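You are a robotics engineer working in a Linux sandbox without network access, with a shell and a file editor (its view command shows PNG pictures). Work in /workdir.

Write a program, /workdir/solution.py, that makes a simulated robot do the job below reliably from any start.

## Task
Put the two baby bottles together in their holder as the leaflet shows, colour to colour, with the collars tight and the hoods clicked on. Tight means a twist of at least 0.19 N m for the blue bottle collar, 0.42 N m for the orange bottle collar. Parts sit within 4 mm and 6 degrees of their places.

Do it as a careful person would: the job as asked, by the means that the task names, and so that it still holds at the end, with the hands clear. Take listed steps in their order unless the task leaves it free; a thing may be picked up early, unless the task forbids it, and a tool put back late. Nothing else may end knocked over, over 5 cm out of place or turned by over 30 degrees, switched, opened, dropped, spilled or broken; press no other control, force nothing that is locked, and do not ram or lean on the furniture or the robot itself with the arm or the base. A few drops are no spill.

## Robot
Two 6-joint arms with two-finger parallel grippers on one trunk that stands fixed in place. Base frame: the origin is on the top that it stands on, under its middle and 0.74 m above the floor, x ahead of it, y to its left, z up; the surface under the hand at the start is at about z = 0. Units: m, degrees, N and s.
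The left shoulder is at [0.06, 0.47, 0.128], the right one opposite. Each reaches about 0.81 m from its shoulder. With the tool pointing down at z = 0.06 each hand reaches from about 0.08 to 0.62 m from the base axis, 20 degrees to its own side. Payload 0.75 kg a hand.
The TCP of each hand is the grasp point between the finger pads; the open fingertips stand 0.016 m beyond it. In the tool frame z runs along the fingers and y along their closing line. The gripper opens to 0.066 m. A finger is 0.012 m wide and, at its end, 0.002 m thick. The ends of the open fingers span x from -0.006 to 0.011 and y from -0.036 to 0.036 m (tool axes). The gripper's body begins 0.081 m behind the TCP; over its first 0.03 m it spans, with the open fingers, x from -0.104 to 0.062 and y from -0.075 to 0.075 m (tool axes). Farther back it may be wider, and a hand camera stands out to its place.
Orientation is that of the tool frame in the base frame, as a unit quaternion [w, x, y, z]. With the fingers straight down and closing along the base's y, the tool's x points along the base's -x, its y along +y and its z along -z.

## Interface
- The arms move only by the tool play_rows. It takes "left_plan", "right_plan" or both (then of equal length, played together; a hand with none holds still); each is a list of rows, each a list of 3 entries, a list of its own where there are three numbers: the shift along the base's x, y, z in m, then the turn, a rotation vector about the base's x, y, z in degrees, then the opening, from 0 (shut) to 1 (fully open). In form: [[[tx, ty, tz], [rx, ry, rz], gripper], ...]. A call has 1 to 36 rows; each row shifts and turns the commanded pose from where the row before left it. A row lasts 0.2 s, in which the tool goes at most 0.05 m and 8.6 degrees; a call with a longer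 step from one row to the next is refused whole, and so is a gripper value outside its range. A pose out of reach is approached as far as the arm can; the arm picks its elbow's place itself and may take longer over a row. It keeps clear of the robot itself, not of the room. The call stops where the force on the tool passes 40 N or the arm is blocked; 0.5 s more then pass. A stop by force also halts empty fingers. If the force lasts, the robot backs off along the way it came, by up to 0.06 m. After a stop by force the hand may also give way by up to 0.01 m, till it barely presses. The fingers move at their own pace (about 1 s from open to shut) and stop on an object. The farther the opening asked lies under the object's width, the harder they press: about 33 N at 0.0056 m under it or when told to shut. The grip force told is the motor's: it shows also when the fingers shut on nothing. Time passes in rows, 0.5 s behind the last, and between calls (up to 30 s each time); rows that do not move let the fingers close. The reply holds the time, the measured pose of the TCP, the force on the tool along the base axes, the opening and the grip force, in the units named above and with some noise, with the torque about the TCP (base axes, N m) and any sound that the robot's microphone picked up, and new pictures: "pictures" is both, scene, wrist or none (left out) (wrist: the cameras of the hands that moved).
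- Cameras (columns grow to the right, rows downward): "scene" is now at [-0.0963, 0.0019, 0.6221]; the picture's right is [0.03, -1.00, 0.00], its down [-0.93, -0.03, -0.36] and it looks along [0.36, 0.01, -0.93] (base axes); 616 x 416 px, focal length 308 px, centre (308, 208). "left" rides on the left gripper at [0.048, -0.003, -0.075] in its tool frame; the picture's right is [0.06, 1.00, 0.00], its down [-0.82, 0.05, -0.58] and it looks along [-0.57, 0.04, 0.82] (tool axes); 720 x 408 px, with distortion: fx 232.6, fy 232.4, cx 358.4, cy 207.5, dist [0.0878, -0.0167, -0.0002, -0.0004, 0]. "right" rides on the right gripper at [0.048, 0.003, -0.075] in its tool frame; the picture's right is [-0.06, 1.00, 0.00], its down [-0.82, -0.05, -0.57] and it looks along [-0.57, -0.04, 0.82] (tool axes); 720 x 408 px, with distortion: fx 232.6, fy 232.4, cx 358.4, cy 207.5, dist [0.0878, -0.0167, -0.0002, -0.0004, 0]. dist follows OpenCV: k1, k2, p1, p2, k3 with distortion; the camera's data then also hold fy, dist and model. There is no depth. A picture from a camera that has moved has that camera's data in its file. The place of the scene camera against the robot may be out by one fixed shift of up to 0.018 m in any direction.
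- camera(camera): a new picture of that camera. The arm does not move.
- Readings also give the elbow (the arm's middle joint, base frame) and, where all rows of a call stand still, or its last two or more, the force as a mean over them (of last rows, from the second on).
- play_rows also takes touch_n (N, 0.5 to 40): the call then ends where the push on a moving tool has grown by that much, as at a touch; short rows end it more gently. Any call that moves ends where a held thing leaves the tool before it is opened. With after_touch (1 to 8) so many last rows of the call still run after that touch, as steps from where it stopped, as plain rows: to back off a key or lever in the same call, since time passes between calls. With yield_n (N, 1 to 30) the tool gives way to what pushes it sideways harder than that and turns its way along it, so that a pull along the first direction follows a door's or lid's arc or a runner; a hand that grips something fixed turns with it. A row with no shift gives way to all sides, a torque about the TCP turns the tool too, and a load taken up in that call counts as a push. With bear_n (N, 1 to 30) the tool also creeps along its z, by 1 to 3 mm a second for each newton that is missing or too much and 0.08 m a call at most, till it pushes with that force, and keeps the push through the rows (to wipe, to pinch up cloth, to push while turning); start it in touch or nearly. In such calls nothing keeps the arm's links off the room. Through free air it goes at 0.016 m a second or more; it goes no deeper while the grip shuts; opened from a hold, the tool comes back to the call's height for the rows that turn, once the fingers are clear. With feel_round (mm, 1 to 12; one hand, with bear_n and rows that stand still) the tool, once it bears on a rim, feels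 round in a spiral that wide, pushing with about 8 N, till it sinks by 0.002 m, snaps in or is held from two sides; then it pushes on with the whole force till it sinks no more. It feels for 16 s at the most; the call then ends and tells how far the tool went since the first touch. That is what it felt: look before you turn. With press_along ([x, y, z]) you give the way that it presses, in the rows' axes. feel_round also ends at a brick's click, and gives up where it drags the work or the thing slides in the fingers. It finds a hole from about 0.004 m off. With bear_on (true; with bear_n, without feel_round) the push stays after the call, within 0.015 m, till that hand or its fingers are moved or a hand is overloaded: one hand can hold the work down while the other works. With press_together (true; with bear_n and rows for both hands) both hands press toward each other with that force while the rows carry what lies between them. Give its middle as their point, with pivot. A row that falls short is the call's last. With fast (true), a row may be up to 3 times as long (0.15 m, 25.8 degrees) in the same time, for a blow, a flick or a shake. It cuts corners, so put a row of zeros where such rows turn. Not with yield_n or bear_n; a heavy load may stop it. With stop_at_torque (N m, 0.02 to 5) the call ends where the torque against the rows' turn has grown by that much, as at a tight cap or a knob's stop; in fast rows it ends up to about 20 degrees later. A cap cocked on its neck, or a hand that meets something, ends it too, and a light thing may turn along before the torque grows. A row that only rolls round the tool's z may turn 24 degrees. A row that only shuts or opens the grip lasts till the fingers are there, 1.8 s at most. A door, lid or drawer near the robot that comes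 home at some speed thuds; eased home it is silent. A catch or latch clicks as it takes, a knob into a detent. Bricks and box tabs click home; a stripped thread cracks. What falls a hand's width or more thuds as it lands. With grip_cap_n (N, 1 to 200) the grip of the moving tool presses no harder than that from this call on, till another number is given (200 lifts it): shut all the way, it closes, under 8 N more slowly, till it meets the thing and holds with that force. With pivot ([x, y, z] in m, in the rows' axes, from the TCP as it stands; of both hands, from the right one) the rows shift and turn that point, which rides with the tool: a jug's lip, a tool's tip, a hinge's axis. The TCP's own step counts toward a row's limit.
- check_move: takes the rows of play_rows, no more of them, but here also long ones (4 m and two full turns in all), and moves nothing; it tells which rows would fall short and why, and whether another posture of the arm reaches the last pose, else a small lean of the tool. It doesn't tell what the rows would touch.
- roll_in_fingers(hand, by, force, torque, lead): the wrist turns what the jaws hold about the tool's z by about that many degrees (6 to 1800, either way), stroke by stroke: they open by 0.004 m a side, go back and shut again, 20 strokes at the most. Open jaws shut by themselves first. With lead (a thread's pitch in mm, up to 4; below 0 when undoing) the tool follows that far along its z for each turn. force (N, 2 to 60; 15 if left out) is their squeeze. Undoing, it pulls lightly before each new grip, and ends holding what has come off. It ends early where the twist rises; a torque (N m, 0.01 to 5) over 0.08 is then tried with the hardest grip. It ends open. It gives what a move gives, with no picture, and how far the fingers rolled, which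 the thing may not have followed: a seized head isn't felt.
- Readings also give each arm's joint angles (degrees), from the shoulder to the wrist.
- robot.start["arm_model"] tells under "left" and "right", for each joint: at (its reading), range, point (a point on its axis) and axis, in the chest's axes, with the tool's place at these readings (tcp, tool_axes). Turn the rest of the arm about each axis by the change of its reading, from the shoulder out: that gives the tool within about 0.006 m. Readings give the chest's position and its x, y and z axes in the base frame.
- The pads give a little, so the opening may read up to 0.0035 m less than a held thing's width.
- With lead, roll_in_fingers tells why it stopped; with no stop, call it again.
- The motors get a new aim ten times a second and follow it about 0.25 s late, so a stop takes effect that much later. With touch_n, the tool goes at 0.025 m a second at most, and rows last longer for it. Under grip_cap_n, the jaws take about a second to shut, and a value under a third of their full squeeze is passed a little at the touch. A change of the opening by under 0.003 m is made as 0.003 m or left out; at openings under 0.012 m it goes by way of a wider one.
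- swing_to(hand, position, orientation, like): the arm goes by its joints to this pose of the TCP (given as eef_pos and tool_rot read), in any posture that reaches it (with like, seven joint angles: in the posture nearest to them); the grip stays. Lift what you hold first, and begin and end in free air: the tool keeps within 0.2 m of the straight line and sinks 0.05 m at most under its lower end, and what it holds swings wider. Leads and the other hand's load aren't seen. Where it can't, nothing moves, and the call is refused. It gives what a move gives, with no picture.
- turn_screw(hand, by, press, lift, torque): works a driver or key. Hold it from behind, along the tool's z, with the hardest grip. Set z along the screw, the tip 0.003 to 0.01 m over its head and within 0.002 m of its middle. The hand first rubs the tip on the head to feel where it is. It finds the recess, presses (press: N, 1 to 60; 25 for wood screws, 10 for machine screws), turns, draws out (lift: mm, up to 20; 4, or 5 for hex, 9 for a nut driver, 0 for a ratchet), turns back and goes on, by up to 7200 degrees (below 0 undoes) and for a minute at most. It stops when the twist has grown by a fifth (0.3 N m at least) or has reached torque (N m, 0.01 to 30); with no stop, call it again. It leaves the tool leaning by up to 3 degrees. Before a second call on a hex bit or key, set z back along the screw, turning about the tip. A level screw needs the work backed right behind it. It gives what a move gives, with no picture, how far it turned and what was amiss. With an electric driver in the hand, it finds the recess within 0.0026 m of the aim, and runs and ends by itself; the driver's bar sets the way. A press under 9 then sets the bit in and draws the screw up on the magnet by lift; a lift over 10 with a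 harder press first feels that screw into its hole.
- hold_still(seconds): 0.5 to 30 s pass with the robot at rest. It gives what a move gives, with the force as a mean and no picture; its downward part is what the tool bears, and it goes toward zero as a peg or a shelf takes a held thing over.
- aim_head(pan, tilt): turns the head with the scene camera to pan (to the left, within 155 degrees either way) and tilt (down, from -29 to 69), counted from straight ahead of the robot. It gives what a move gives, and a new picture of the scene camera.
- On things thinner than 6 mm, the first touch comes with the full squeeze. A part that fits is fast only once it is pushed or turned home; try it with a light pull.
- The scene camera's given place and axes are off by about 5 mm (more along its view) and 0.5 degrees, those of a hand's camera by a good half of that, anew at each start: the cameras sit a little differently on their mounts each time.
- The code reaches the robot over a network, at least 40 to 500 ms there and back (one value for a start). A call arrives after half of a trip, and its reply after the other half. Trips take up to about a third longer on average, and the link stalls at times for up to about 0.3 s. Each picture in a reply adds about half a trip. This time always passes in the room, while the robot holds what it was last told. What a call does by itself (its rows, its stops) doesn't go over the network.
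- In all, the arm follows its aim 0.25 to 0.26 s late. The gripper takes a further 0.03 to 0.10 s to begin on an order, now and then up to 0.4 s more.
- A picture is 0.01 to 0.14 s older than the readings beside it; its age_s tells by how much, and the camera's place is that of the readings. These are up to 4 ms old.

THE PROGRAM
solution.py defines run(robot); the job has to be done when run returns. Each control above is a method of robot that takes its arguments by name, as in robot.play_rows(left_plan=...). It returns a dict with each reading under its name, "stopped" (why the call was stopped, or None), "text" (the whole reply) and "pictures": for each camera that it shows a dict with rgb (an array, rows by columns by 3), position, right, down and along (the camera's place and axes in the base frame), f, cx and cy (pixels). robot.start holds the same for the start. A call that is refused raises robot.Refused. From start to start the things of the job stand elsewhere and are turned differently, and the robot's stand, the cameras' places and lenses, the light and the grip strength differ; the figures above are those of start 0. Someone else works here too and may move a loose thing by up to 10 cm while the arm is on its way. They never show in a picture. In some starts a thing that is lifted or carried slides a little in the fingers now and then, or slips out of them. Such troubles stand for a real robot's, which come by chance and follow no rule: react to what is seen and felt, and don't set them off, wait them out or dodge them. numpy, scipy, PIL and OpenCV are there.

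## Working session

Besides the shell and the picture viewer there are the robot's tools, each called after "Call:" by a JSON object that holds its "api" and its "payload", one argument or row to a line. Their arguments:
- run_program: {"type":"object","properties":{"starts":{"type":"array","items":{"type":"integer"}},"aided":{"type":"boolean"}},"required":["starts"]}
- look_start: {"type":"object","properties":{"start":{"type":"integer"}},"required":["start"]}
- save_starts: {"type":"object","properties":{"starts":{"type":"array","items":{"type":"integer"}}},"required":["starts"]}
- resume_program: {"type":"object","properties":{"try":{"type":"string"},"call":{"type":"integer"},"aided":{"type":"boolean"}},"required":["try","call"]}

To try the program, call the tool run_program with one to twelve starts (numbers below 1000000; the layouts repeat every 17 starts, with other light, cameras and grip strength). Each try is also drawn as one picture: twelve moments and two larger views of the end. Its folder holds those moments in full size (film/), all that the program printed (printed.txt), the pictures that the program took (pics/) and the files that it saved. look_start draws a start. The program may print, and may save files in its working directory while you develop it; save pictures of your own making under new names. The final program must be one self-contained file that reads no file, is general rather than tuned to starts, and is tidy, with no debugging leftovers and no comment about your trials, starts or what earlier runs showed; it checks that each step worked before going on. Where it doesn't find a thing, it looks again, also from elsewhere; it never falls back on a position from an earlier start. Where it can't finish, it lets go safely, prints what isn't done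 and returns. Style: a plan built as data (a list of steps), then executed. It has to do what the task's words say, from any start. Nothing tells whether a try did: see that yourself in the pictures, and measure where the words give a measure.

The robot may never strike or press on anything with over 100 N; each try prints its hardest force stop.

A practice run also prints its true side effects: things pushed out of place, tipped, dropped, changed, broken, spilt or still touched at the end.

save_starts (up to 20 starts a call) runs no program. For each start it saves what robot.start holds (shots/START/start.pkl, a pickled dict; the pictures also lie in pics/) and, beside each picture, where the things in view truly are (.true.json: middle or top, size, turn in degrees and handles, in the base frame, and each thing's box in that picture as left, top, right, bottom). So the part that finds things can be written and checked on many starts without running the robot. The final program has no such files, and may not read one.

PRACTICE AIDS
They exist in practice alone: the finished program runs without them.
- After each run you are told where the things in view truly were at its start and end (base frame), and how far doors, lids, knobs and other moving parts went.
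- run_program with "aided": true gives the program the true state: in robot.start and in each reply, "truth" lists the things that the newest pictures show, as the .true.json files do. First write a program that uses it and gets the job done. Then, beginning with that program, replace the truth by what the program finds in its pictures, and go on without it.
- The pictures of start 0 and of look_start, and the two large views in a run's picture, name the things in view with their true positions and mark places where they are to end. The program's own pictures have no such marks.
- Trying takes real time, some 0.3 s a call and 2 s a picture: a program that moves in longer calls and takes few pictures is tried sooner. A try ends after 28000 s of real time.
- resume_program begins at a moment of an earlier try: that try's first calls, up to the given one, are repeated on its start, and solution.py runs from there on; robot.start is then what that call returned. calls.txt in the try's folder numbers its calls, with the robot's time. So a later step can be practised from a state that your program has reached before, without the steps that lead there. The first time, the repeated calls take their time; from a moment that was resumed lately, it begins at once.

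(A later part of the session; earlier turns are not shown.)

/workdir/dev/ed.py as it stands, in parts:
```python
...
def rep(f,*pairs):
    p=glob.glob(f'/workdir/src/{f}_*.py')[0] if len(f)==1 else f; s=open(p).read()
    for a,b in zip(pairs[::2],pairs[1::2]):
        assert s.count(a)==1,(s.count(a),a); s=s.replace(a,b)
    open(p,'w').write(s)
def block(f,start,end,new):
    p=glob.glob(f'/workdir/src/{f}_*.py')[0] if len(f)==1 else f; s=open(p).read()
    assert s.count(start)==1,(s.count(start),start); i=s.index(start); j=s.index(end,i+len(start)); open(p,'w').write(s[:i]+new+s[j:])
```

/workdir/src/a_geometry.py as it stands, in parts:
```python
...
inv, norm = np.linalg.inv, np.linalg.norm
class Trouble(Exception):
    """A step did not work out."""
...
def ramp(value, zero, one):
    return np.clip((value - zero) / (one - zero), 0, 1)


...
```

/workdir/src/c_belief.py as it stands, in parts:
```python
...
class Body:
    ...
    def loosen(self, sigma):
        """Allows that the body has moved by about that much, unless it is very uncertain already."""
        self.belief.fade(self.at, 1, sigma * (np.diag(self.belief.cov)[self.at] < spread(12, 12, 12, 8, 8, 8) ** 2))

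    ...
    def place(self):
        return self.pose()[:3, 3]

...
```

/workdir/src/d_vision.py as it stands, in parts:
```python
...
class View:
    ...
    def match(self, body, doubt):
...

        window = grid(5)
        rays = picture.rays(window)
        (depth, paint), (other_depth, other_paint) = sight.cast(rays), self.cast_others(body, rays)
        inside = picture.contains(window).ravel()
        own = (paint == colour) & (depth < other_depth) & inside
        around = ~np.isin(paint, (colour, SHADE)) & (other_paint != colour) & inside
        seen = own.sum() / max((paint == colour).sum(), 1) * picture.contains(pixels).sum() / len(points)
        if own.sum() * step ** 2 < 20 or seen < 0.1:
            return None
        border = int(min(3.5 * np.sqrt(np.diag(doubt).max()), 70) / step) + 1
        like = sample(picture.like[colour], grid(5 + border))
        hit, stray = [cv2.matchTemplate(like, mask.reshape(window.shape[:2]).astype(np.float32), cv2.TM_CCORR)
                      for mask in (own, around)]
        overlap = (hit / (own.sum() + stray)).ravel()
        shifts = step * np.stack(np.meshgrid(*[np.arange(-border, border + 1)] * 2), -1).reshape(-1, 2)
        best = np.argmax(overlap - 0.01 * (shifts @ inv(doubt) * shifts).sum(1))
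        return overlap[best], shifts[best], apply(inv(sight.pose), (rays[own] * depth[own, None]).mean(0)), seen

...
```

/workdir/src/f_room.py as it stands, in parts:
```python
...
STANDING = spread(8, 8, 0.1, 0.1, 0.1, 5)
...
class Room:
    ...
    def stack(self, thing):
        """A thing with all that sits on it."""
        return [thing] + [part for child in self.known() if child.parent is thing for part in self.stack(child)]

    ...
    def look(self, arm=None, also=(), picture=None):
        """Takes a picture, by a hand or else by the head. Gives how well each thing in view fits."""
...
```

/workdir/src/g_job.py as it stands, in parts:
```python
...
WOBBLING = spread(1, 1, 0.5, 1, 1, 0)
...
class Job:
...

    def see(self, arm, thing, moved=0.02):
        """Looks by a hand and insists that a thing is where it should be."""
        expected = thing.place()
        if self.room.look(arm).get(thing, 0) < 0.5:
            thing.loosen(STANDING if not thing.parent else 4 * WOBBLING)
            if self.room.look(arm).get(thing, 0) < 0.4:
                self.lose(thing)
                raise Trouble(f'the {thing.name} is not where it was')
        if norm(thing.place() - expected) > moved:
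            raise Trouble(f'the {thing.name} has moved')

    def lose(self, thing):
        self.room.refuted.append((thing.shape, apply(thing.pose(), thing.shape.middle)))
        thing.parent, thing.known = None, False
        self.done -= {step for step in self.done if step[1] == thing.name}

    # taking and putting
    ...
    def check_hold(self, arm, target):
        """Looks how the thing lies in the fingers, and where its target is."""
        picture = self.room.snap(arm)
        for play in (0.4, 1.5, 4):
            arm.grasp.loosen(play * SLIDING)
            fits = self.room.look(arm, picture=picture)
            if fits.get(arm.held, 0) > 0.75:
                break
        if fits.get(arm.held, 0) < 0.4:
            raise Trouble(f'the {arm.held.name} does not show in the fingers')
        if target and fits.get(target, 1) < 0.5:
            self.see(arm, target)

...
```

```bash
cd /workdir && sed -n 300,540p src/g_job.py; cat src/h_plan.py; cat dev/hooks.py
```

```text
            self.take(arm, thing, grip)
            if spot is None:
                self.put(arm, target, seat, part.entry - part.rest, part.clear - part.rest)
                return self.confirm(thing, part.rest)
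            self.put(arm, None, spot)
        raise Trouble(f'the {name} cannot be brought to its place')

    # turning

    def sweeps(self, arm, collar, pitch, other_joints=None):
        """The longest free turn of a hand on a collar, clockwise, as (strain, first yaw, angle)."""
        gap = self.room.clearance(arm, self.column(collar), other_joints)
        ahead = heading(collar.place() - arm.shoulder)
        yaws = ahead + np.radians(np.arange(155, -156, -10) if pitch == 0 else np.arange(50, -51, -10))
        costs = [strain(arm, gap, frame(collar.place()) @ grip_pose(0.012, yaw, pitch), 0.025 * Z) for yaw in yaws]
        runs = [list(run) for free, run in itertools.groupby(zip(costs, yaws), lambda pair: pair[0] < 4) if free]
        run = np.array(max(runs, key=len, default=[(np.inf, 0)]))
        return run[:, 0].mean() + 6 * pitch ** 2, run[0, 1], run[0, 1] - run[-1, 1]

    def turner(self, collar):
        """The best hand to turn a collar alone, as (arm, pitch, first yaw, angle)."""
        offers = [(arm, pitch, *self.sweeps(arm, collar, pitch)) for arm in self.arms for pitch in PITCHES[:4]]
        arm, pitch, _, first, angle = min(offers, key=lambda offer: offer[2] + 10 / (offer[4] + 0.01))
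        if angle < 25 * DEG:
            raise Trouble(f'no hand has room to turn the {collar.name}')
        return arm, pitch, first, angle

    def grasp_collar(self, arm, collar, yaw, pitch):
        """Takes hold of a collar. Gives the tool's pose as a function of the angle turned clockwise."""
        def tool(lift, yaw):
            height = PARTS[collar.name].grip + MM + 2 * MM * np.sin(pitch) + lift
            return frame(collar.place()) @ grip_pose(height, yaw, pitch, PAD * [0.5, 1, 1])

        if norm(apply(arm.pose(), PAD) - collar.place()) > 0.03:
            self.room.go(arm, tool(0.04, yaw))
            self.see(arm, collar)
        else:
            ahead = heading(collar.place() - arm.shoulder)
            now = ahead + wrap(heading(arm.pose()[:, 1]) - np.pi / 2 - ahead)
            arm.follow([arm.reach(tool(8 * MM, a)) for a in np.linspace(now, yaw, int(abs(yaw - now) / (7 * DEG)) + 2)])
        arm.settle(tool(8 * MM, yaw), 2 * MM, PAD)
        self.inspect(arm, collar)
        arm.settle(tool(0, yaw), 0.8 * MM, PAD)
        self.close(arm, collar)
        start = arm.pose()
        middle = apply(start, apply(inv(start), collar.place() + 0.008 * Z) * [1, 0, 1])
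        return lambda angle: pivoted(middle, -angle * Z) @ start

    def inspect(self, arm, collar):
        """Looks how far down a collar is, and how the handles under it are turned."""
        collar.loosen(spread(0.3, 0.3, 2, 1, 1, 0))
        collar.parent.loosen(WOBBLING)
        self.things['holder'].loosen(0.3 * STANDING)
        if self.things['handle ring'].parent is collar.parent:
            ring, picture = self.things['handle ring'], self.room.snap(arm)
            ring.loosen(spread(1, 1, 0.3, 0.5, 0.5, 3))
            if self.room.look(arm, picture=picture).get(ring, 0) < 0.85:
                self.room.find_turn(picture, ring)
                ring.loosen(spread(1, 1, 0.3, 0.5, 0.5, 3))
        self.see(arm, collar)

    def twist(self, arm, tool, angle, step, press, enough):
        """Turns a grasped collar bit by bit till the twist is enough. Gives the most that it felt."""
        felt, done = [0.0], 0.0

        def level(angle):
            return shifted(tool(angle), (arm.pose() - tool(0))[2, 3] * Z)

        arm.bear([level(0)] * 3, np.linspace(0, press, 4)[1:])
        while done < angle - DEG and felt[-1] < enough:
            angles = np.linspace(done, min(done + step, angle), int(step / (7 * DEG)) + 2)[1:]
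            arm.bear([level(a) for a in angles], press)
            felt, done = felt + [arm.twist], angles[-1]
            self.room.twist_log(arm, done)  # DEV
        arm.bear([level(done - felt[-1] / STIFFNESS[5])] * 3, np.linspace(press, 0, 3))
        return max(felt)

    def screw(self, name):
        """Runs a collar down its thread; pressing on it keeps the bottle from turning along."""
        collar, part = self.things[name], PARTS[name]
        self.overlook()
        arm, pitch, first, angle = self.turner(collar)
        self.room.log('turner', arm.hand, pitch / DEG, first / DEG, angle / DEG)  # DEV
        for _ in range(int(1100 * DEG / angle) + 1):
            tool = self.grasp_collar(arm, collar, first, pitch)
            to_go = (collar.local()[2, 3] - part.seat[2]) / (4 * MM) * 2 * np.pi
            felt = self.twist(arm, tool, angle, (80 if to_go > angle + 2 else 27) * DEG, 18, 0.13)
            collar.base = shifted(collar.base, np.clip((arm.pose() - tool(0))[2, 3], -4 * MM, 0) * Z)
            self.let_go(arm)
            if felt >= 0.13 and to_go < angle + 2:
                break
        arm.glide(shifted(arm.pose(), 0.03 * Z))
        self.inspect(arm, collar)
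        self.confirm(collar, 0)

    def align(self, name):
        """Turns the bottle by its collar till the handles lie along the holder."""
        ring = self.things[name]
        collar = next(thing for thing in self.room.stack(ring.parent) if PARTS[thing.name].twist)
        for _ in range(6):
            error = wrap(heading(ring.pose()[:, 0]) - heading(self.things['holder'].pose()[:, 0]), np.pi)
            self.room.log('handles', error / DEG)  # DEV
            if abs(error) < 2 * DEG:
                return
            arm, pitch, first, angle = self.turner(collar)
            self.room.park(self.room.other(arm))
            by = np.clip(error, -angle, angle)
            tool = self.grasp_collar(arm, collar, first - (angle - by) / 2, pitch)
            arm.bear([tool(a) for a in np.linspace(0, by, int(abs(by) / (3 * DEG)) + 3)], 2)
            self.let_go(arm)
            arm.glide(shifted(arm.pose(), 0.012 * Z))
            self.inspect(arm, collar)
        raise Trouble('the handles do not line up')

    def steadier(self, collar):
        """One hand's grip on the bottle's side, with the other's turn on its collar."""
        bottle, offers = collar.parent, []
        for arm in self.arms:
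            gap = self.room.clearance(arm, [bottle])
            for yaw, pitch in itertools.product(np.radians(np.arange(-180, 180, 10)), np.radians([65, 75])):
                grip = grip_pose(0.054, yaw, pitch)
                pose = bottle.pose() @ grip
                back = 0.02 * Z - 0.045 * unit(pose[:3, 2] * [1, 1, 0])
                cost = strain(arm, gap, pose, back)
                for lean in PITCHES[:4] if cost < np.inf else []:
                    more, first, angle = self.sweeps(self.room.other(arm), collar, lean, arm.reach(pose))
                    if angle > 15 * DEG:
                        offers.append((cost + more + 1 / angle, arm, grip, back, lean, first, angle))
        for offer in sorted(offers, key=lambda offer: offer[0])[:20]:
            self.room.log('steadier', offer[0], offer[1].hand, heading(offer[2][:, 2]) / DEG, 180 - tilt(offer[2]) / DEG, np.degrees(offer[4:]))  # DEV
            if offer[1].clears_body(bottle.pose() @ offer[2]):
                return offer[1:]
        raise Trouble(f'no hand can steady the {bottle.name}')

    def tighten(self, name):
        """Tightens a collar against pressure alone where that will do, else against the other hand."""
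        collar, part, felt = self.things[name], PARTS[name], 0
        enough = 1.4 * part.twist
        if enough < 0.3:
            arm, pitch, first, angle = self.turner(collar)
            self.room.park(self.room.other(arm))
            by = min(angle, 70 * DEG)
            tool = self.grasp_collar(arm, collar, first - (angle - by) / 2, pitch)
            felt = self.twist(arm, tool, by, 5 * DEG, 28, enough)
            self.withdraw(arm)
        if felt < enough:
            self.overlook()
            helper, grip, back, pitch, first, angle = self.steadier(collar)
            arm, by = self.room.other(helper), min(angle, 60 * DEG)
            self.reach_round(helper, collar.parent, grip, back)
            self.close(helper, collar.parent)
            for _ in range(5):
                tool = self.grasp_collar(arm, collar, first - (angle - by) / 2, pitch)
                felt = self.twist(arm, tool, by, 3 * DEG, 5, enough)
                self.let_go(arm)
                if felt >= enough:
                    break
            self.withdraw(arm)
            self.withdraw(helper)
        self.inspect(arm, collar)
        self.confirm(collar, 0)
        if felt < enough:
            raise Trouble(f'the {name} does not come tight')

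    # pressing

    def click(self, name):
        """Presses on top of a hood with the fingertips till it snaps on."""
        hood, offers = self.things[name], []
        for arm in self.arms:
            gap = self.room.clearance(arm, self.column(hood))
            far = norm(arm.pose()[:3, 3] - hood.place()) > 0.15
            for yaw, pitch in itertools.product(YAWS, PITCHES[:3]):
                grip = grip_pose(hood.shape.points[:, 2].max(), yaw, pitch, FINGERTIP)
                offers.append((strain(arm, gap, hood.pose() @ grip, 0.015 * Z) + 6 * pitch ** 2 + 0.5 * far, arm, grip))
        cost, arm, grip = min(offers, key=lambda offer: offer[0])
        if cost == np.inf:
            raise Trouble(f'no hand can press on the {name}')
        self.room.park(self.room.other(arm))
        self.room.go(arm, shifted(hood.pose() @ grip, 0.015 * Z))
        self.see(arm, hood)
        arm.set_opening(0.014)
        arm.settle(shifted(hood.pose() @ grip, 2 * MM * Z), 1.5 * MM, FINGERTIP)
        arm.sounds.clear()
        touch = hood.pose() @ grip
        for force in range(4, 35, 3):
            arm.bear([shifted(touch, min((arm.pose() - touch)[2, 3], 0) * Z)], force)
            self.room.log('press', force, arm.reply[arm.hand + '_force'], (arm.pose() - touch)[:3, 3] / MM, arm.sounds)  # DEV
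            if arm.sounds:
                break
        arm.bear([touch] * 2, [force / 2, 0])
        arm.glide(shifted(touch, 0.015 * Z))
        self.let_go(arm)
        hood.loosen(spread(0.5, 0.5, 1, 1.5, 1.5, 0))
        hood.parent.loosen(WOBBLING)
        self.see(arm, hood)
        self.confirm(hood, 0)
        if not any('snap' in sound or 'click' in sound for sound in arm.sounds):
            raise Trouble(f'the {name} did not click')

    # ending

    def withdraw(self, arm):
        """Backs a hand out of whatever it is at; an empty one opens first."""
        if not arm.held:
            self.let_go(arm)
        tool = arm.pose()
        if tool[2, 3] < 0.19:
            sideways = tool[2, 2] > -0.6 and not arm.held
            back = 0.02 * Z - 0.05 * unit(tool[:3, 2] * [1, 1, 0]) if sideways else min(0.06, 0.19 - tool[2, 3]) * Z
            share = next((share for share in (1, 0.6, 0.3) if arm.inverse(shifted(tool, share * back)) is not None), 0)
            arm.glide(shifted(tool, share * back))

    def recover(self):
        """Gets ready for another go at a step."""
        reply = self.robot.hold_still(seconds=1.5)
        for arm in self.arms:
            arm.note(reply)
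            if arm.held and arm.opening < PARTS[arm.held.name].width / 2:
                self.lose(arm.held)
                self.let_go(arm)
        for arm in sorted(self.arms, key=lambda arm: -arm.pose()[2, 3]):
            with suppress(Trouble, self.robot.Refused):
                self.withdraw(arm)
        for arm in self.arms:
            for spot in self.free_spots(arm.held) if arm.held else []:
                with suppress(Trouble, self.robot.Refused):
                    if arm.held:
                        self.put(arm, None, spot)

    def review(self, _):
        self.overlook()


PLAN = [
    ('survey', 'table'),
    ('fit', 'blue bottle'),
    ('fit', 'orange bottle'),
    ('fit', 'handle ring'),
    ('fit', 'blue teat'),
    ('fit', 'orange teat'),
    ('fit', 'blue collar'),
    ('screw', 'blue collar'),
    ('tighten', 'blue collar'),
    ('fit', 'orange collar'),
    ('screw', 'orange collar'),
    ('align', 'handle ring'),
    ('tighten', 'orange collar'),
    ('fit', 'blue hood'),
    ('click', 'blue hood'),
    ('fit', 'orange hood'),
    ('click', 'orange hood'),
    ('review', 'work'),
]
TRIES = 6


def run(robot):
    job, failures = Job(robot), Counter()
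    dev_start(job)  # DEV
    while steps := [step for step in PLAN if step not in job.done]:
        action, name = steps[0]
        dev_step(job, steps[0])  # DEV
        try:
            getattr(job, action)(name)
            job.done.add(steps[0])
        except (Trouble, robot.Refused) as trouble:
            print(f'{action} {name}: {trouble}')
            failures[steps[0]] += 1
            job.recover()
            if failures[steps[0]] == TRIES:
                print('Not done:', ', '.join(f'{action} the {name}' for action, name in steps))
                return
    print('Both bottles are put together.')


# ======== DEV hooks
import pickle, os, time, sys, glob, traceback
np.set_printoptions(precision=2, suppress=True, linewidth=220)
_LOG = []; _N = {'calls': 0, 'pics': 0}; _LINES = []
def _fmt(a):
    if isinstance(a, np.ndarray): return str(np.round(a, 3 if abs(a).max(initial=0) < 0.7 else 1).tolist())
    return f'{a:.4g}' if isinstance(a, float) else str(a)
def _log(*a):
    with open('log.txt', 'a') as f: f.write(f"{_N['calls']} " + ' '.join(map(_fmt, a)) + '\n')
Room.log = lambda self, *a: _log(*a)
_print = print
def print(*a):
    _log('PRINT', *a); _print(_N['calls'], *[str(x)[:160] for x in a])
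_HALF = {'teat': .0205, 'holder': .015, 'ring': -.0191, 'mug': .048, 'bottle': .0575, 'collar': .0085, 'hood': .022}
def _true(truth, b):
    k = b.name.split()[-1]; c = apply(b.pose(), _HALF[k] * Z)
    T = [t for t in truth if t['name'].split()[-1] == k and (k not in ('bottle', 'collar', 'hood') or t['name'].split()[0] == b.name.split()[0])]
    if not T: return None
    t = min(T, key=lambda t: norm(t['centre'] - c)); return t, (c - t['centre']) / MM
def _short(n): return ''.join(w[0] for w in n.split()[:-1]) + n.split()[-1][:4]
def _bodies(room):
    B = {'head': room.head, 'leaflet': room.leaflet, **room.things}
    for a in room.arms: B.update({a.hand + 'cam': a.camera, a.hand + 'grasp': a.grasp, a.hand + 'f0': a.fingers[0], a.hand + 'f1': a.fingers[1]})
    return B
def _state(room):
    B = _bodies(room); names = {id(b): n for n, b in B.items()}; names.update({id(a): 'ARM' + a.hand for a in room.arms}); names[id(None)] = None
    return dict(mean=room.belief.mean.copy(), cov=room.belief.cov.copy(),
                bodies={n: (names[id(b.parent)], b.base.copy(), b.known, b.at, b.shape.points[:, 1].max() / PARTS[n].shape.points[:, 1].max() if n in PARTS else 1) for n, b in B.items()},
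                arms={a.hand: dict({k: v for k, v in vars(a).items() if isinstance(v, (np.ndarray, float, bool, int))}, held=names[id(a.held)]) for a in room.arms})
def _restore(room, S):
    B = _bodies(room); B.update({'ARM' + a.hand: a for a in room.arms}); B[None] = None
    room.belief.mean, room.belief.cov = S['mean'].copy(), S['cov'].copy()
    for n, (p, base, known, at, sq) in S['bodies'].items():
        b = B[n]; b.parent, b.base, b.known, b.at = B[p], base, known, at
        if sq < 0.999: b.shape = PARTS[n].shape.squashed(sq)
    for a in room.arms: vars(a).update(pickle.loads(pickle.dumps(S['arms'][a.hand]))); a.held = B[a.held]
_snap = Room.snap
def snap(self, arm=None):
    S = _state(self); p = _snap(self, arm); _N['pics'] += 1; d = self.reply['pictures'][p.camera.name]; p.rgb = d['rgb']
    if not OFFLINE:
        os.makedirs('st', exist_ok=True)
        pickle.dump(dict(state=S, cam=p.camera.name, data=dict(d, rgb=cv2.imencode('.png', d['rgb'])[1]), truth=self.reply.get('truth')), open(f"st/{_N['calls']}.pkl", 'wb'))
    return p
Room.snap = snap
def report(self, pic, fits):
    o = []; cam = pic.camera.place(); truth = self.reply.get('truth') or []
    for b in sorted(fits, key=lambda b: norm(b.place() - cam)):
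        s = f'{_short(b.name)} {fits[b]:.2f}'; t = b.name != 'finger' and _true(truth, b); near = norm(b.place() - cam) < 0.22
        if t and (near or norm(t[1]) > 12) and b.name != 'mug': s += f' {np.round(t[1], 1).tolist()} t{tilt(b.pose()) / DEG:.1f}/{t[0]["tilt"]}'
        if t and near and b.name == 'handle ring': s += f' yaw{wrap(heading(b.pose()[:, 0]) - t[0]["yaw"] * DEG, np.pi) / DEG:.1f}'
        if near or fits[b] < 0.7 or '[' in s: o.append(s)
    _log('look', pic.camera.name, f'n={len(fits)}', '; '.join(o), 'UNKNOWN' * any(not t.known for t in self.things.values() if t.name != 'mug'), *[_short(n) for n, t in self.things.items() if not t.known and n != 'mug'])
    self.last = pic, fits
Room.report = report
_note = Arm.note
def note(self, reply):
    self.reply = reply; _note(self, reply)
    _LOG.append((_N['calls'], self.hand, getattr(self, 'aim', None), self.read, self.pose(), {k: v for k, v in reply.items() if k not in ('pictures', 'text', 'arm_model')}))
    extra = [x for x in reply.get('text', '').split('\n') if x and not x.startswith(('left_', 'right_', 'time_s', 'chest', 'head', 'left joints', 'right joints', 'pictures', 'stops so'))]
    if extra and _N['calls']: _log('   !!', str(extra)[:400])
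Arm.note = note
_settle = Arm.settle
def settle(self, goal, within, point=(0, 0, 0)):
    n = _N['calls']; _settle(self, goal, within, point); _log('  settle', _N['calls'] - n, 'calls', goal[:3, 3], 'miss', np.round((apply(self.pose(), point) - apply(goal, point)) / MM, 1).tolist())
Arm.settle = settle
def twist_log(self, arm, done):
    r = arm.reply; o = self.other(arm); T = []
    if AIDED and TWIST_TRUTH: T = [(_short(t['name']), t['centre'][2], t['yaw'], t['tilt']) for t in self.robot.camera(camera='scene')['truth'] if norm(t['centre'][:2] - arm.pose()[:2, 3]) < 0.02 and 'teat' not in t['name']]
    _log('  twist', done / DEG, arm.twist, 'j6', (arm.aim - arm.read)[5] * 10, 'other', r[o.hand + '_ft_torque'][2], 'F', r.get(arm.hand + '_mean force'), arm.pose()[:3, 3] / MM, *T)
Room.twist_log = twist_log
class _Counted:
    def __init__(s, rb): s._rb = rb
    def __getattr__(s, k):
        v = getattr(s._rb, k)
        if k in ('start', 'Refused'): return v
        def call(*a, **kw):
            _N['calls'] += 1; return v(*a, **kw)
        return call
OFFLINE = False; AIDED = False; TWIST_TRUTH = False; RESUME = None; STOP = None
def dev_start(job):
    global AIDED
    AIDED = 'truth' in job.robot.start
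    if RESUME:
        S = pickle.load(open(f'/workdir/runs/{RESUME[0]}/st/step{RESUME[1]}.pkl', 'rb')); _restore(job.room, S['state']); vars(job).update(S['job']); _N['calls'] = RESUME[1]
class _Stop(Exception): pass
def dev_step(job, step):
    os.makedirs('st', exist_ok=True); pickle.dump(dict(state=_state(job.room), job={k: v for k, v in vars(job).items() if k not in ('room', 'robot', 'arms', 'things')}), open(f"st/step{_N['calls']}.pkl", 'wb'))
    _log('STEP', *step, 'pics', _N['pics'], 't', job.arms[0].reply['time_s'], 'cpu', time.process_time())
    if step == STOP: raise _Stop
_run = run
def run(robot):
    if 'pictures' not in robot.start or 'left' not in robot.start['pictures'] or 'right' not in robot.start['pictures']:
        robot.start['pictures'] = {h: robot.camera(camera=h)['pictures'][h] for h in ('left', 'right')}
    t0 = time.time()
    try: _run(_Counted(robot))
    except _Stop: pass
    finally:
        pickle.dump(_LOG, open('log.pkl', 'wb')); print('pics', _N['pics'], 'real', round(time.time() - t0), 'cpu', round(time.process_time()))
```

```bash
cd /workdir && cat dev/l.sh dev/tr.py dev/v.py dev/ld.py dev/ed.py dev/build.py; W=260 dev/l.sh 023_start3 150 260
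```

```text
#!/bin/bash
# l.sh RUN from to : log lines
awk -v a=${2:-0} -v b=${3:-99999} '$1>=a && $1<=b' /workdir/runs/$1/log.txt | cut -c1-${W:-210}
# tr.py RUN name from to : truth of a thing per call
import pickle,sys,numpy as np
L=pickle.load(open(f'/workdir/runs/{sys.argv[1]}/log.pkl','rb')); a,b=map(int,sys.argv[3:5])
for n,h,aim,read,pose,r in L:
    if a<=n<=b: print(n,h[0],r['time_s'],np.round(pose[:3,3]*1000,1),r[h+'_opening'],r[h+'_force'],[(t['centre'],t['yaw'],t['tilt']) for t in r.get('truth',[]) if any(k in t['name'] for k in sys.argv[2].split(','))])
# v.py RUN call... : redo looks, overlay -> tmp/m.png ; call suffix f = with fingers, r = raw, p = prior only
exec(open('/workdir/dev/ld.py').read())
ims=[]; sc=float(os.environ.get('SC',1.3))
for a in sys.argv[2:]:
    r=sys.argv[1]
    if ':' in a: r,a=a.split(':')
    job,arm=load(r,a.rstrip('frp')); R=job.room
    if a[-1] in 'rp': pic,fits=R.snap(arm),{}
    else: R.look(arm,also=arm.fingers if a[-1]=='f' else ()); pic,fits=R.last
    im=draw(pic,pic.rgb,R.shown(pic) if a[-1]!='r' else [],sc=sc,fits=fits); cv2.putText(im,a,(5,15),0,.5,(255,0,0),1)
    if os.environ.get('BL'):
        for c,rad in zip(apply(inv(pic.camera.pose()),pic.blinds[:,:3]),pic.blinds[:,3]):
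            if c[2]>0.05: cv2.circle(im,tuple((pic.project(c)*sc).astype(int)),int(rad/c[2]*pic.focal[0]*sc),(255,80,80),1)
    if os.environ.get('CROP'):
        l,t,r_,b=[int(int(v)*sc) for v in os.environ['CROP'].split(',')]; im=np.ascontiguousarray(im[t:b,l:r_]); cv2.putText(im,a,(5,15),0,.5,(255,0,0),1)
    ims.append(im)
mont(ims,cols=int(os.environ.get('COLS',2)))
# load program offline with hooks
import glob,sys,os,pickle
for f in sorted(glob.glob('/workdir/src/*.py'))+['/workdir/dev/hooks.py']: exec(compile(open(f).read(),f,'exec'))
OFFLINE=True; print=_print; _log=lambda *a: print(*map(_fmt,a))
exec(open('/workdir/dev/vt.py').read().split("shapes_par.py').read())")[1])
class Fake:
    class Refused(Exception): pass
    def __init__(s): s.start=pickle.load(open('/workdir/shots/0/start.pkl','rb'))
    def camera(s,camera): return s.reply
    def check_move(s,**k): return {'text':''}
def rundir(r): return glob.glob(f'/workdir/runs/{r}*' if '_' not in r else f'/workdir/runs/{r}')[0]
def load(r,c):
    S=pickle.load(open(f'{rundir(r)}/st/{c}.pkl','rb')); rb=Fake(); job=Job(rb); _restore(job.room,S['state']); arm=None
    if 'cam' in S:
        d=dict(S['data']); d['rgb']=cv2.imdecode(d['rgb'],1); rb.reply={'pictures':{S['cam']:d},'truth':S['truth']}; arm={'left':job.arms[0],'right':job.arms[1]}.get(S['cam'])
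    return job,arm
import glob
def rep(f,*pairs):
    p=glob.glob(f'/workdir/src/{f}_*.py')[0] if len(f)==1 else f; s=open(p).read()
    for a,b in zip(pairs[::2],pairs[1::2]):
        assert s.count(a)==1,(s.count(a),a); s=s.replace(a,b)
    open(p,'w').write(s)
def block(f,start,end,new):
    p=glob.glob(f'/workdir/src/{f}_*.py')[0] if len(f)==1 else f; s=open(p).read()
    assert s.count(start)==1,(s.count(start),start); i=s.index(start); j=s.index(end,i+len(start)); open(p,'w').write(s[:i]+new+s[j:])
import glob,sys
s=''.join(open(f).read() for f in sorted(glob.glob('/workdir/src/*.py')))
if sys.argv[1:2]==['final']: s=''.join(l for l in s.splitlines(True) if '# DEV' not in l)
else: s+=open('/workdir/dev/hooks.py').read()+''.join(a+'\n' for a in sys.argv[1:])
compile(s,'solution.py','exec'); open('/workdir/solution.py','w').write(s); print(len(s.splitlines()),'lines')
152 look left n=5 oteat 0.91 [0.7, 0.8, 0.2] t0.1/0; hring 1.00 [0.6, 1.0, -0.3] t0.1/0 yaw-0.3; obott 0.94 [0.4, 1.5, -0.4] t0.2/0 
153 confirm orange teat [-0.59, 0.002, 0.652] 0.2858
153 STEP fit blue collar pics 41 t 298.3 cpu 16.33
153 go left [0.3, 0.43, 0.268] ways [1.2, 1.2, 1.2, 0.0] ends 0.031 0.1672
156 look scene n=10 oteat 0.67 
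156 offer blue collar 0.5749 right pitch 10 spot None
157 offer blue collar 0.7003 right pitch 10 spot None
158 go right [0.225, -0.464, 0.079] ways [0.0] ends 0.1675 0.04865
160 look right n=1 bcoll 0.82 [0.5, -0.4, -0.5] t0.0/0 
161   settle 1 calls [0.225, -0.464, 0.07] miss [0.7, -0.4, -0.8]
163 look right n=1 bcoll 0.99 [0.5, -0.4, -0.5] t0.0/0 
164   settle 1 calls [0.225, -0.464, 0.019] miss [0.0, 0.2, -0.7]
165 closed blue collar 0.0489
167 go right [0.166, 0.027, 0.188] ways [12.7, 8.9, 6.8, 0.0] ends 0.03392 0.01852
170 look right n=7 bcoll 0.85 [1.4, 0.4, 0.6] t0.3/1; bteat 0.97 [0.9, 0.0, -0.1] t0.4/0; oteat 0.98 [0.4, 0.5, -0.3] t0.2/0 
171   settle 1 calls [0.167, 0.027, 0.181] miss [-1.1, -0.3, -1.3]
172   settle 1 calls [0.166, 0.027, 0.149] miss [-1.2, -0.3, 0.1]
173 look right n=8 bcoll 0.90 [1.4, -0.1, -0.1] t0.8/1; bteat 0.61 [0.7, 0.1, -0.2] t0.3/0; oteat 0.98 [0.3, 0.5, -0.3] t0.2/0; hring 1.00 [0.4, 0.7, -0.4] t0.1/0 yaw-0.2; bbott 0.00 
174 look right n=8 bcoll 0.88 [1.4, -0.0, 0.9] t0.8/1; bteat 0.53 [0.7, -0.0, -0.3] t0.3/0; oteat 0.93 [0.3, 0.4, -0.3] t0.1/0; hring 1.00 [0.4, 0.5, -0.4] t0.1/0 yaw-0.1; bbott 0.00 
175 look right n=8 bcoll 0.87 [1.4, -0.0, 0.9] t0.9/1; bteat 0.61 [0.8, 0.0, -0.4] t0.4/0; oteat 0.95 [0.3, 0.3, -0.3] t0.1/0; hring 1.00 [0.4, 0.5, -0.4] t0.1/0 yaw-0.1; bbott 0.00 
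175 PRINT fit blue collar: the blue bottle is not where it was
179 go right [0.324, -0.002, 0.051] ways [0.0] ends 0.04994 0.04145
180    !! ['heard: thud, thud, thud']
181 look right n=2 bcoll 0.04 [-2.4, 1.0, -6.6] t0.8/92; ocoll 0.93 [0.8, 0.0, -0.6] t0.0/0 UNKNOWN bbott
181 look right n=3 bcoll 0.04 [-2.4, 1.0, -6.5] t0.8/92; ocoll 0.92 [0.8, -0.0, -0.6] t0.0/0; hold 0.67 [-0.4, -0.1, -0.0] t0.2/0 UNKNOWN bbott
181 look right n=3 bcoll 0.03 [-2.4, 1.0, -6.5] t0.8/92; ocoll 0.92 [0.8, -0.0, -0.6] t0.0/0; hold 0.71 [-0.4, -0.2, -0.0] t0.2/0 UNKNOWN bbott
182 go right [0.322, -0.076, 0.051] ways [0.0] ends 0.04162 0.0444
184 look right n=2 bcoll 0.03 [-0.3, -3.0, -6.5] t0.5/91; hold 0.79 [0.1, 0.0, -0.0] t0.3/0 UNKNOWN bbott
184 look right n=2 bcoll 0.05 [-0.3, -3.0, -6.5] t0.5/91; hold 0.77 [0.1, 0.0, -0.0] t0.2/0 UNKNOWN bbott
184 look right n=2 bcoll 0.04 [-0.3, -3.0, -6.5] t0.5/91; hold 0.77 [0.1, 0.0, -0.0] t0.2/0 UNKNOWN bbott
185 go right [0.043, 0.117, 0.051] ways [26.2, 10.1, 0.9, 1.3, 1.9, 2.4, 1.6, 1.6, 2.6, 2.6] ends 0.04446 0.01835
188 look right n=2 bcoll 0.02 [-1.6, 1.9, -7.0] t0.2/91; hold 0.55 UNKNOWN bbott
188 look right n=2 bcoll 0.02 [-1.6, 1.9, -7.1] t0.2/91; hold 0.55 UNKNOWN bbott
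188 look right n=2 bcoll 0.01 [-1.7, 1.8, -7.1] t0.2/91; hold 0.55 UNKNOWN bbott
188 STEP fit blue bottle pics 51 t 345.1 cpu 22.12
189 look scene n=5 oteat 0.00 [-106.4, -13.1, 123.7] t0.2/111 UNKNOWN bbott
189 go left [0.2, 0.35, 0.228] ways [0.0] ends 0.1673 0.1807
191 look left n=4 bcoll 0.00 UNKNOWN bbott
191 go right [0.2, -0.35, 0.228] ways [21.3, 6.6, 0.0] ends 0.01746 0.2227
194 look right n=4 bcoll 0.01 [-0.0, -2.2, -5.4] t9.8/82 UNKNOWN bbott
194 go left [0.08, 0.27, 0.228] ways [0.0] ends 0.2248 0.1858
196 look left n=7 bteat 0.00 [-195.8, -127.3, 123.5] t0.4/111; oteat 0.00 [-105.4, -12.9, 123.7] t0.1/111; hring 0.07 [24.7, 4.3, -3.5] t0.1/21; hold 0.46; obott 0.00 [16.6, 2.9, -5.5] t0.2/21 UNKNOWN bbott
196 go right [0.08, -0.27, 0.228] ways [0.0] ends 0.224 0.1858
198 look right n=5 bcoll 0.05 [1.0, -1.5, -5.9] t9.7/82; bteat 0.00 [-195.8, -127.3, 123.5] t0.4/111; hold 0.28; bbott 0.00 [-103.0, -28.6, -0.6] t0.4/0 UNKNOWN bbott
198 go left [0.22, 0.2, 0.228] ways [0.0] ends 0.1848 0.2212
200 look left n=7 bteat 0.05 [-195.8, -127.3, 123.5] t0.4/111; oteat 0.00 [-103.7, -12.4, 123.7] t0.1/111; hring 0.17 [26.4, 4.8, -3.4] t0.1/21; hold 0.58 UNKNOWN bbott
200 go left [0.3, 0.43, 0.268] ways [0.0] ends 0.2215 0.1672
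201 go right [0.22, -0.2, 0.228] ways [0.0] ends 0.1857 0.2212
203 look right n=4 bcoll 0.02 [1.9, -2.2, -6.0] t9.6/82; oteat 0.00 [-103.7, -12.4, 123.7] t0.1/111; bteat 0.05 [-195.8, -127.3, 123.5] t0.4/111 UNKNOWN bbott
203 go right [0.3, -0.43, 0.268] ways [0.0] ends 0.2203 0.1672
204 go left [0.16, 0.17, 0.228] ways [0.0] ends 0.1677 0.1827
206 look left n=6 bteat 0.00 [-195.7, -127.3, 123.5] t0.4/111; mug 0.68 UNKNOWN bbott
206 go left [0.3, 0.43, 0.268] ways [0.0] ends 0.1818 0.1672
207 go right [0.16, -0.17, 0.228] ways [0.0] ends 0.1674 0.07826
209 look right n=5 bcoll 0.01 [-0.8, -1.4, -6.5] t9.7/82; bteat 0.00 [-195.7, -127.3, 123.5] t0.4/111; obott 0.00 [16.6, 2.3, -5.4] t0.1/21; hold 0.43; bbott 0.00 [-103.0, -28.6, -0.6] t0.4/0 UNKNOWN bbott
209 go right [0.3, -0.43, 0.268] ways [0.0] ends 0.07761 0.1672
210 go left [0.26, 0.3, 0.228] ways [0.0] ends 0.1668 0.232
213 look left n=4 obott 0.00 [16.9, 2.1, -5.2] t0.2/21 UNKNOWN bbott
213 go right [0.26, -0.3, 0.228] ways [0.0] ends 0.1666 0.2227
216 look right n=6 bcoll 0.01 [2.5, -0.4, -6.7] t10.0/82; obott 0.00 [17.3, 2.4, -5.2] t0.2/21; bteat 0.00 [-195.8, -127.3, 123.5] t0.4/111; bbott 0.00 [-103.0, -28.6, -0.6] t0.4/0 UNKNOWN bbott
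216 go left [0.18, 0.05, 0.228] ways [0.0] ends 0.2304 0.1449
218 look left n=6 bteat 0.00 [-195.8, -127.3, 123.5] t0.4/111; oteat 0.00 [-104.5, -13.0, 124.0] t0.1/111; hring 0.00 [25.6, 4.0, -3.2] t0.3/21; hold 0.55; obott 0.18 [17.4, 2.5, -5.2] t0.2/21 UNKNOWN bbott
218 go left [0.3, 0.43, 0.268] ways [0.0] ends 0.1454 0.1672
219 go right [0.18, -0.05, 0.228] ways [0.0] ends 0.2216 0.04677
221 look right n=7 bcoll 0.03 [1.0, -1.9, -5.6] t10.2/82; oteat 0.00 [-104.5, -12.8, 124.0] t0.1/111; hring 0.00 [25.6, 4.2, -3.2] t0.3/21 yaw8.8; bteat 0.00 [-195.8, -127.3, 123.5] t0.4/111; bbott 0.00 [-103.0, -28.6, -0.6] t0.4/0 UNKNOWN bbott
221 go right [0.3, -0.43, 0.268] ways [0.0] ends 0.04765 0.1672
222 PRINT fit blue bottle: the blue bottle is nowhere to be seen
225 go right [0.304, -0.001, 0.051] ways [0.0] ends 0.1668 0.04152
227 look right n=2 bcoll 0.03 [-1.6, 1.0, -6.6] t0.4/91; ocoll 0.89 [1.8, 0.3, -0.5] t0.1/0 UNKNOWN bbott
227 look right n=2 bcoll 0.03 [-1.6, 1.0, -6.7] t0.4/91; ocoll 0.90 [1.8, 0.2, -0.5] t0.1/0 UNKNOWN bbott
227 look right n=2 bcoll 0.03 [-1.5, 1.0, -6.7] t0.4/91; ocoll 0.90 [1.8, 0.2, -0.5] t0.1/0 UNKNOWN bbott
228 go right [0.322, -0.076, 0.051] ways [0.0] ends 0.04148 0.04439
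230 look right n=2 bcoll 0.04 [-0.5, -3.0, -6.4] t0.2/92; hold 0.79 [0.7, -0.0, -0.0] t0.3/0 UNKNOWN bbott
230 look right n=2 bcoll 0.05 [-0.4, -3.0, -6.3] t0.2/92; hold 0.77 [0.7, -0.0, -0.0] t0.3/0 UNKNOWN bbott
230 look right n=2 bcoll 0.05 [-0.4, -3.0, -6.3] t0.2/92; hold 0.78 [0.7, 0.0, -0.0] t0.4/0 UNKNOWN bbott
231 go right [0.043, 0.117, 0.051] ways [26.7, 10.1, 1.0, 1.3, 1.9, 2.4, 1.6, 1.6, 2.6, 2.6] ends 0.04442 0.01832
234 look right n=2 bcoll 0.01 [-1.1, 1.1, -6.8] t0.0/92; hold 0.58 UNKNOWN bbott
234 look right n=2 bcoll 0.01 [-1.2, 1.0, -6.9] t0.1/92; hold 0.59 UNKNOWN bbott
234 look right n=2 bcoll 0.01 [-1.2, 1.0, -6.9] t0.1/92; hold 0.58 UNKNOWN bbott
234 STEP fit blue bottle pics 67 t 486.1 cpu 30.84
235 look scene n=5 oteat 0.00 [-106.0, 0.9, 124.0] t0.1/111 UNKNOWN bbott
235 go left [0.2, 0.35, 0.228] ways [0.0] ends 0.1685 0.1806
237 look left n=4 bcoll 0.00 UNKNOWN bbott
237 go right [0.2, -0.35, 0.228] ways [21.0, 6.7, 0.5, 2.1, 2.8, 3.2, 2.5, 2.5, 3.4, 3.4] ends 0.01737 0.2227
240 look right n=6 bcoll 0.01 [0.1, -2.1, -5.7] t9.6/82; bteat 0.00 [-195.8, -127.3, 123.5] t0.4/111; bbott 0.00 [-103.0, -28.6, -0.6] t0.4/0 UNKNOWN bbott
240 go left [0.08, 0.27, 0.228] ways [0.0] ends 0.225 0.1858
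242 look left n=7 bteat 0.00 [-195.8, -127.3, 123.5] t0.4/111; oteat 0.00 [-104.8, 1.4, 124.0] t0.2/111; hring 0.07 [25.2, 4.4, -3.2] t0.3/21; hold 0.47; obott 0.00 [17.0, 2.9, -5.1] t0.2/21 UNKNOWN bbott
242 go right [0.08, -0.27, 0.228] ways [0.0] ends 0.2237 0.1858
244 look right n=4 bcoll 0.06 [0.6, -1.8, -5.1] t9.8/82; bteat 0.00 [-195.8, -127.3, 123.5] t0.4/111; hold 0.39 UNKNOWN bbott
244 go left [0.22, 0.2, 0.228] ways [0.0] ends 0.185 0.2212
246 look left n=7 bteat 0.03 [-195.8, -127.3, 123.5] t0.4/111; oteat 0.10 [-102.8, 2.3, 124.1] t0.2/111; hring 0.17 [27.2, 5.3, -3.1] t0.4/21; hold 0.61 UNKNOWN bbott
246 go left [0.3, 0.43, 0.268] ways [0.0] ends 0.2212 0.1672
247 go right [0.22, -0.2, 0.228] ways [0.0] ends 0.1862 0.2212
249 look right n=4 bcoll 0.02 [2.5, -1.6, -6.3] t9.7/82; oteat 0.00 [-102.8, 2.3, 124.1] t0.2/111; bteat 0.05 [-195.8, -127.3, 123.5] t0.4/111 UNKNOWN bbott
249 go right [0.3, -0.43, 0.268] ways [0.0] ends 0.2215 0.1672
250 go left [0.16, 0.17, 0.228] ways [0.0] ends 0.1677 0.1827
252 look left n=6 bteat 0.00 [-195.8, -127.3, 123.5] t0.4/111; mug 0.63 UNKNOWN bbott
252 go left [0.3, 0.43, 0.268] ways [0.0] ends 0.1829 0.1672
253 go right [0.16, -0.17, 0.228] ways [0.0] ends 0.168 0.07876
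255 look right n=4 bcoll 0.00 [-1.2, -1.2, -6.2] t10.0/82; bteat 0.00 [-195.8, -127.3, 123.5] t0.4/111; hold 0.47; bbott 0.00 [-103.0, -28.6, -0.6] t0.4/0 UNKNOWN bbott
255 go right [0.3, -0.43, 0.268] ways [0.0] ends 0.07907 0.1672
256 go left [0.26, 0.3, 0.228] ways [0.0] ends 0.1679 0.232
259 look left n=4 obott 0.00 [17.4, 2.7, -5.0] t0.4/21 UNKNOWN bbott
259 go right [0.26, -0.3, 0.228] ways [0.0] ends 0.1674 0.2227
```

```bash
cd /workdir && export OMP_NUM_THREADS=1 OPENBLAS_NUM_THREADS=1 && SC=2 CROP=160,60,560,408 python3 dev/v.py 023_start3 173r 173 023_start2:150r 023_start2:150
```

```text
look right n=8 bcoll 0.88 [1.4, -0.1, -0.1] t0.7/1; bteat 0.61 [0.7, 0.1, -0.2] t0.3/0; oteat 0.98 [0.3, 0.5, -0.3] t0.2/0; hring 1.00 [0.4, 0.7, -0.4] t0.1/0 yaw-0.2; bbott 0.00 
look right n=8 oteat 0.90 [0.3, -0.0, -0.1] t0.5/1; hring 1.00 [0.1, 0.3, -0.3] t0.4/0 yaw0.2; bteat 1.00 [0.4, 0.1, -0.2] t0.2/0; obott 0.00 
```

View /workdir/tmp/m.png

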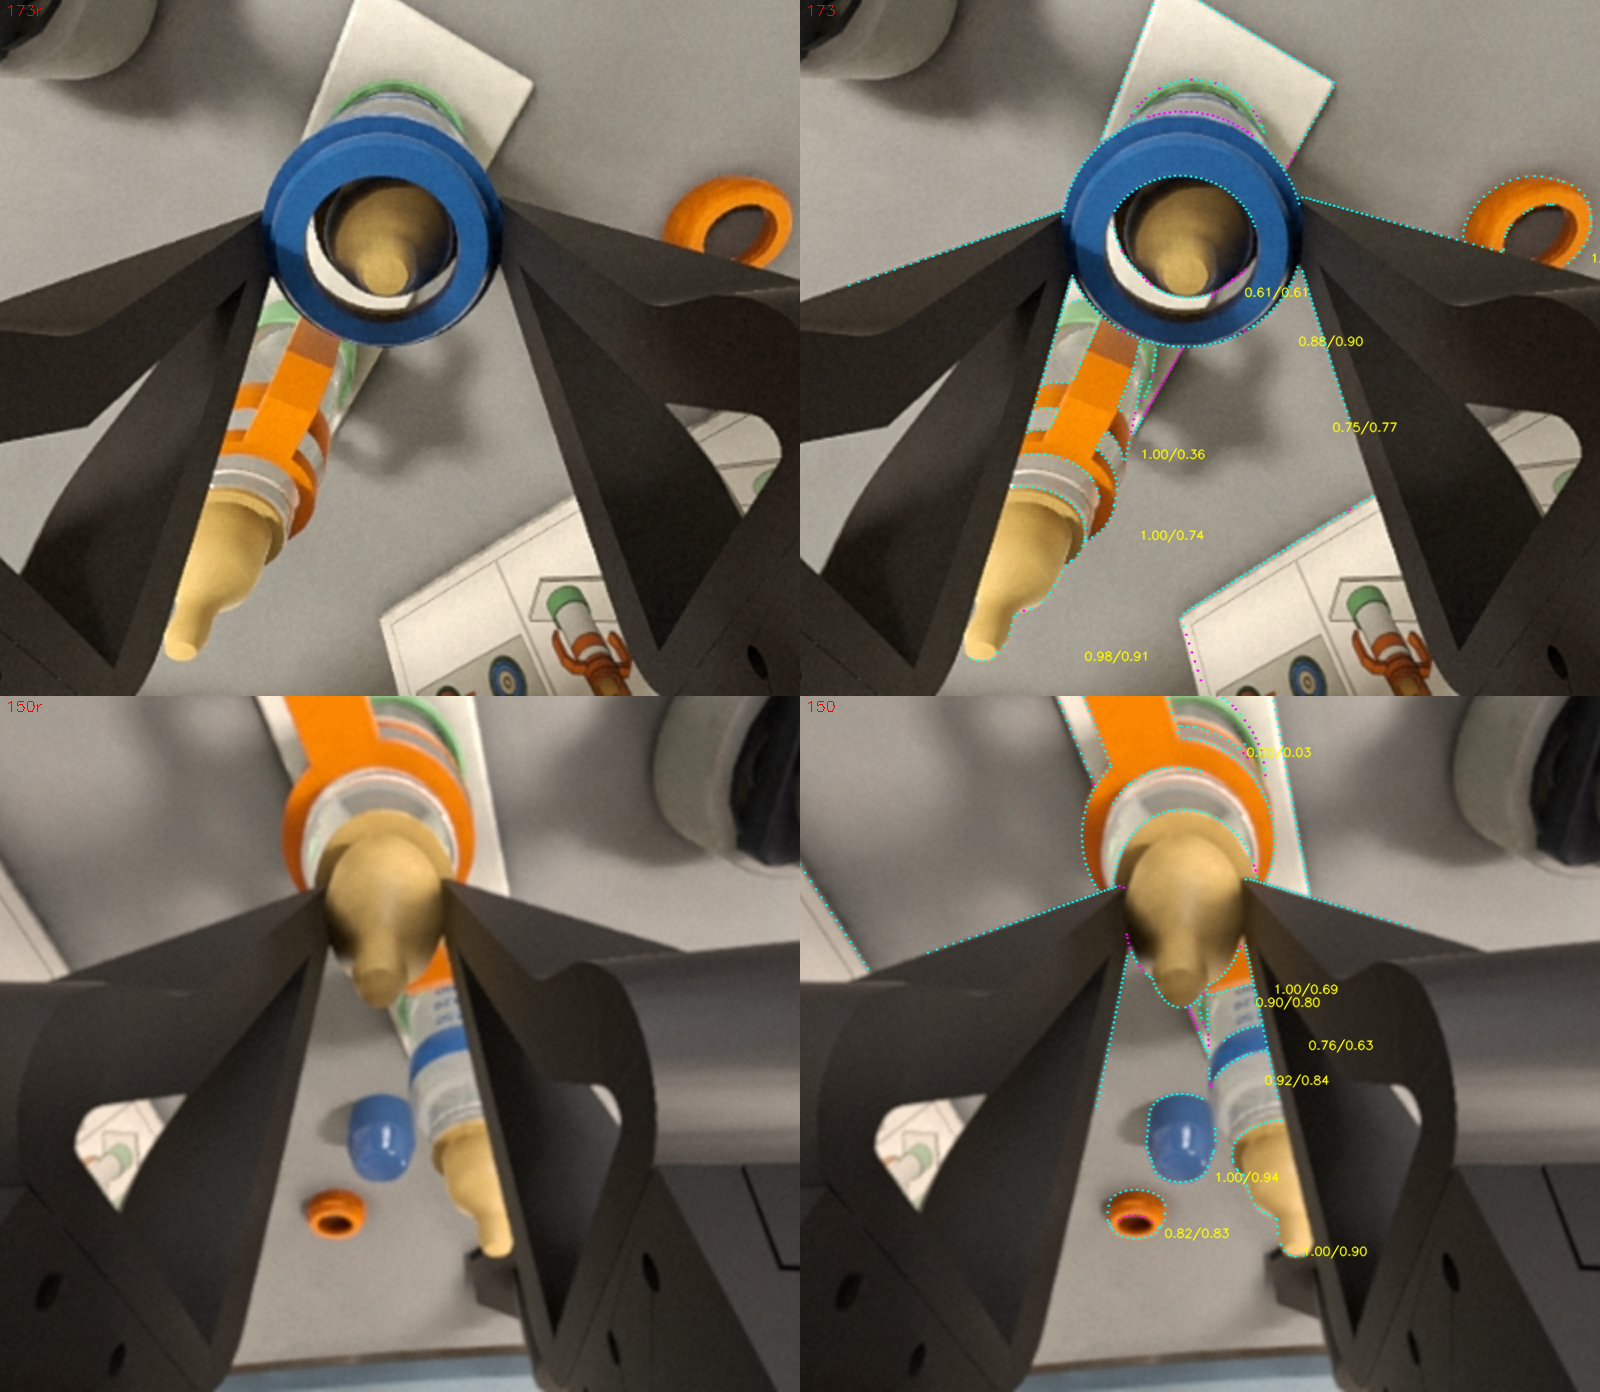

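```bash
cd /workdir && cat > tmp/e1.py <<'EOF'
import sys; sys.path.insert(0,'dev')
from ed import *
rep('d',"""        if own.sum() * step ** 2 < 20 or seen < 0.1:
            return None
""","""        area = own.sum() * step ** 2
        if area < 20 or seen < 0.1:
            return None
        seen *= ramp(area, 0, 0.2 * np.prod(high - low))  # a sliver tells little
""")
block('g',"    def see(self, arm, thing, moved=0.02):","    def lose(",'''    def see(self, arm, thing, moved=0.02):
        """Looks by a hand and insists that a thing, or something on it, is where it should be."""
        expected = thing.place()
        for least in (0.5, 0.4):
            fits = self.room.look(arm)
            if max(fits.get(part, 0) for part in self.room.stack(thing)) >= least:
                break
            thing.loosen(4 * WOBBLING if thing.parent else STANDING)
        else:
            if not thing.parent:
                self.lose(thing)
            raise Trouble(f'the {thing.name} is not where it was')
        if norm(thing.place() - expected) > moved:
            raise Trouble(f'the {thing.name} has moved')

''')
rep('g',"""        if target and fits.get(target, 1) < 0.5:
""","""        if target and max([fits[part] for part in self.room.stack(target) if part in fits], default=1) < 0.5:
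""")
EOF
python3 tmp/e1.py && python3 dev/build.py "TRIES=2" "TWIST_TRUTH=True"
```

```text
1656 lines
```

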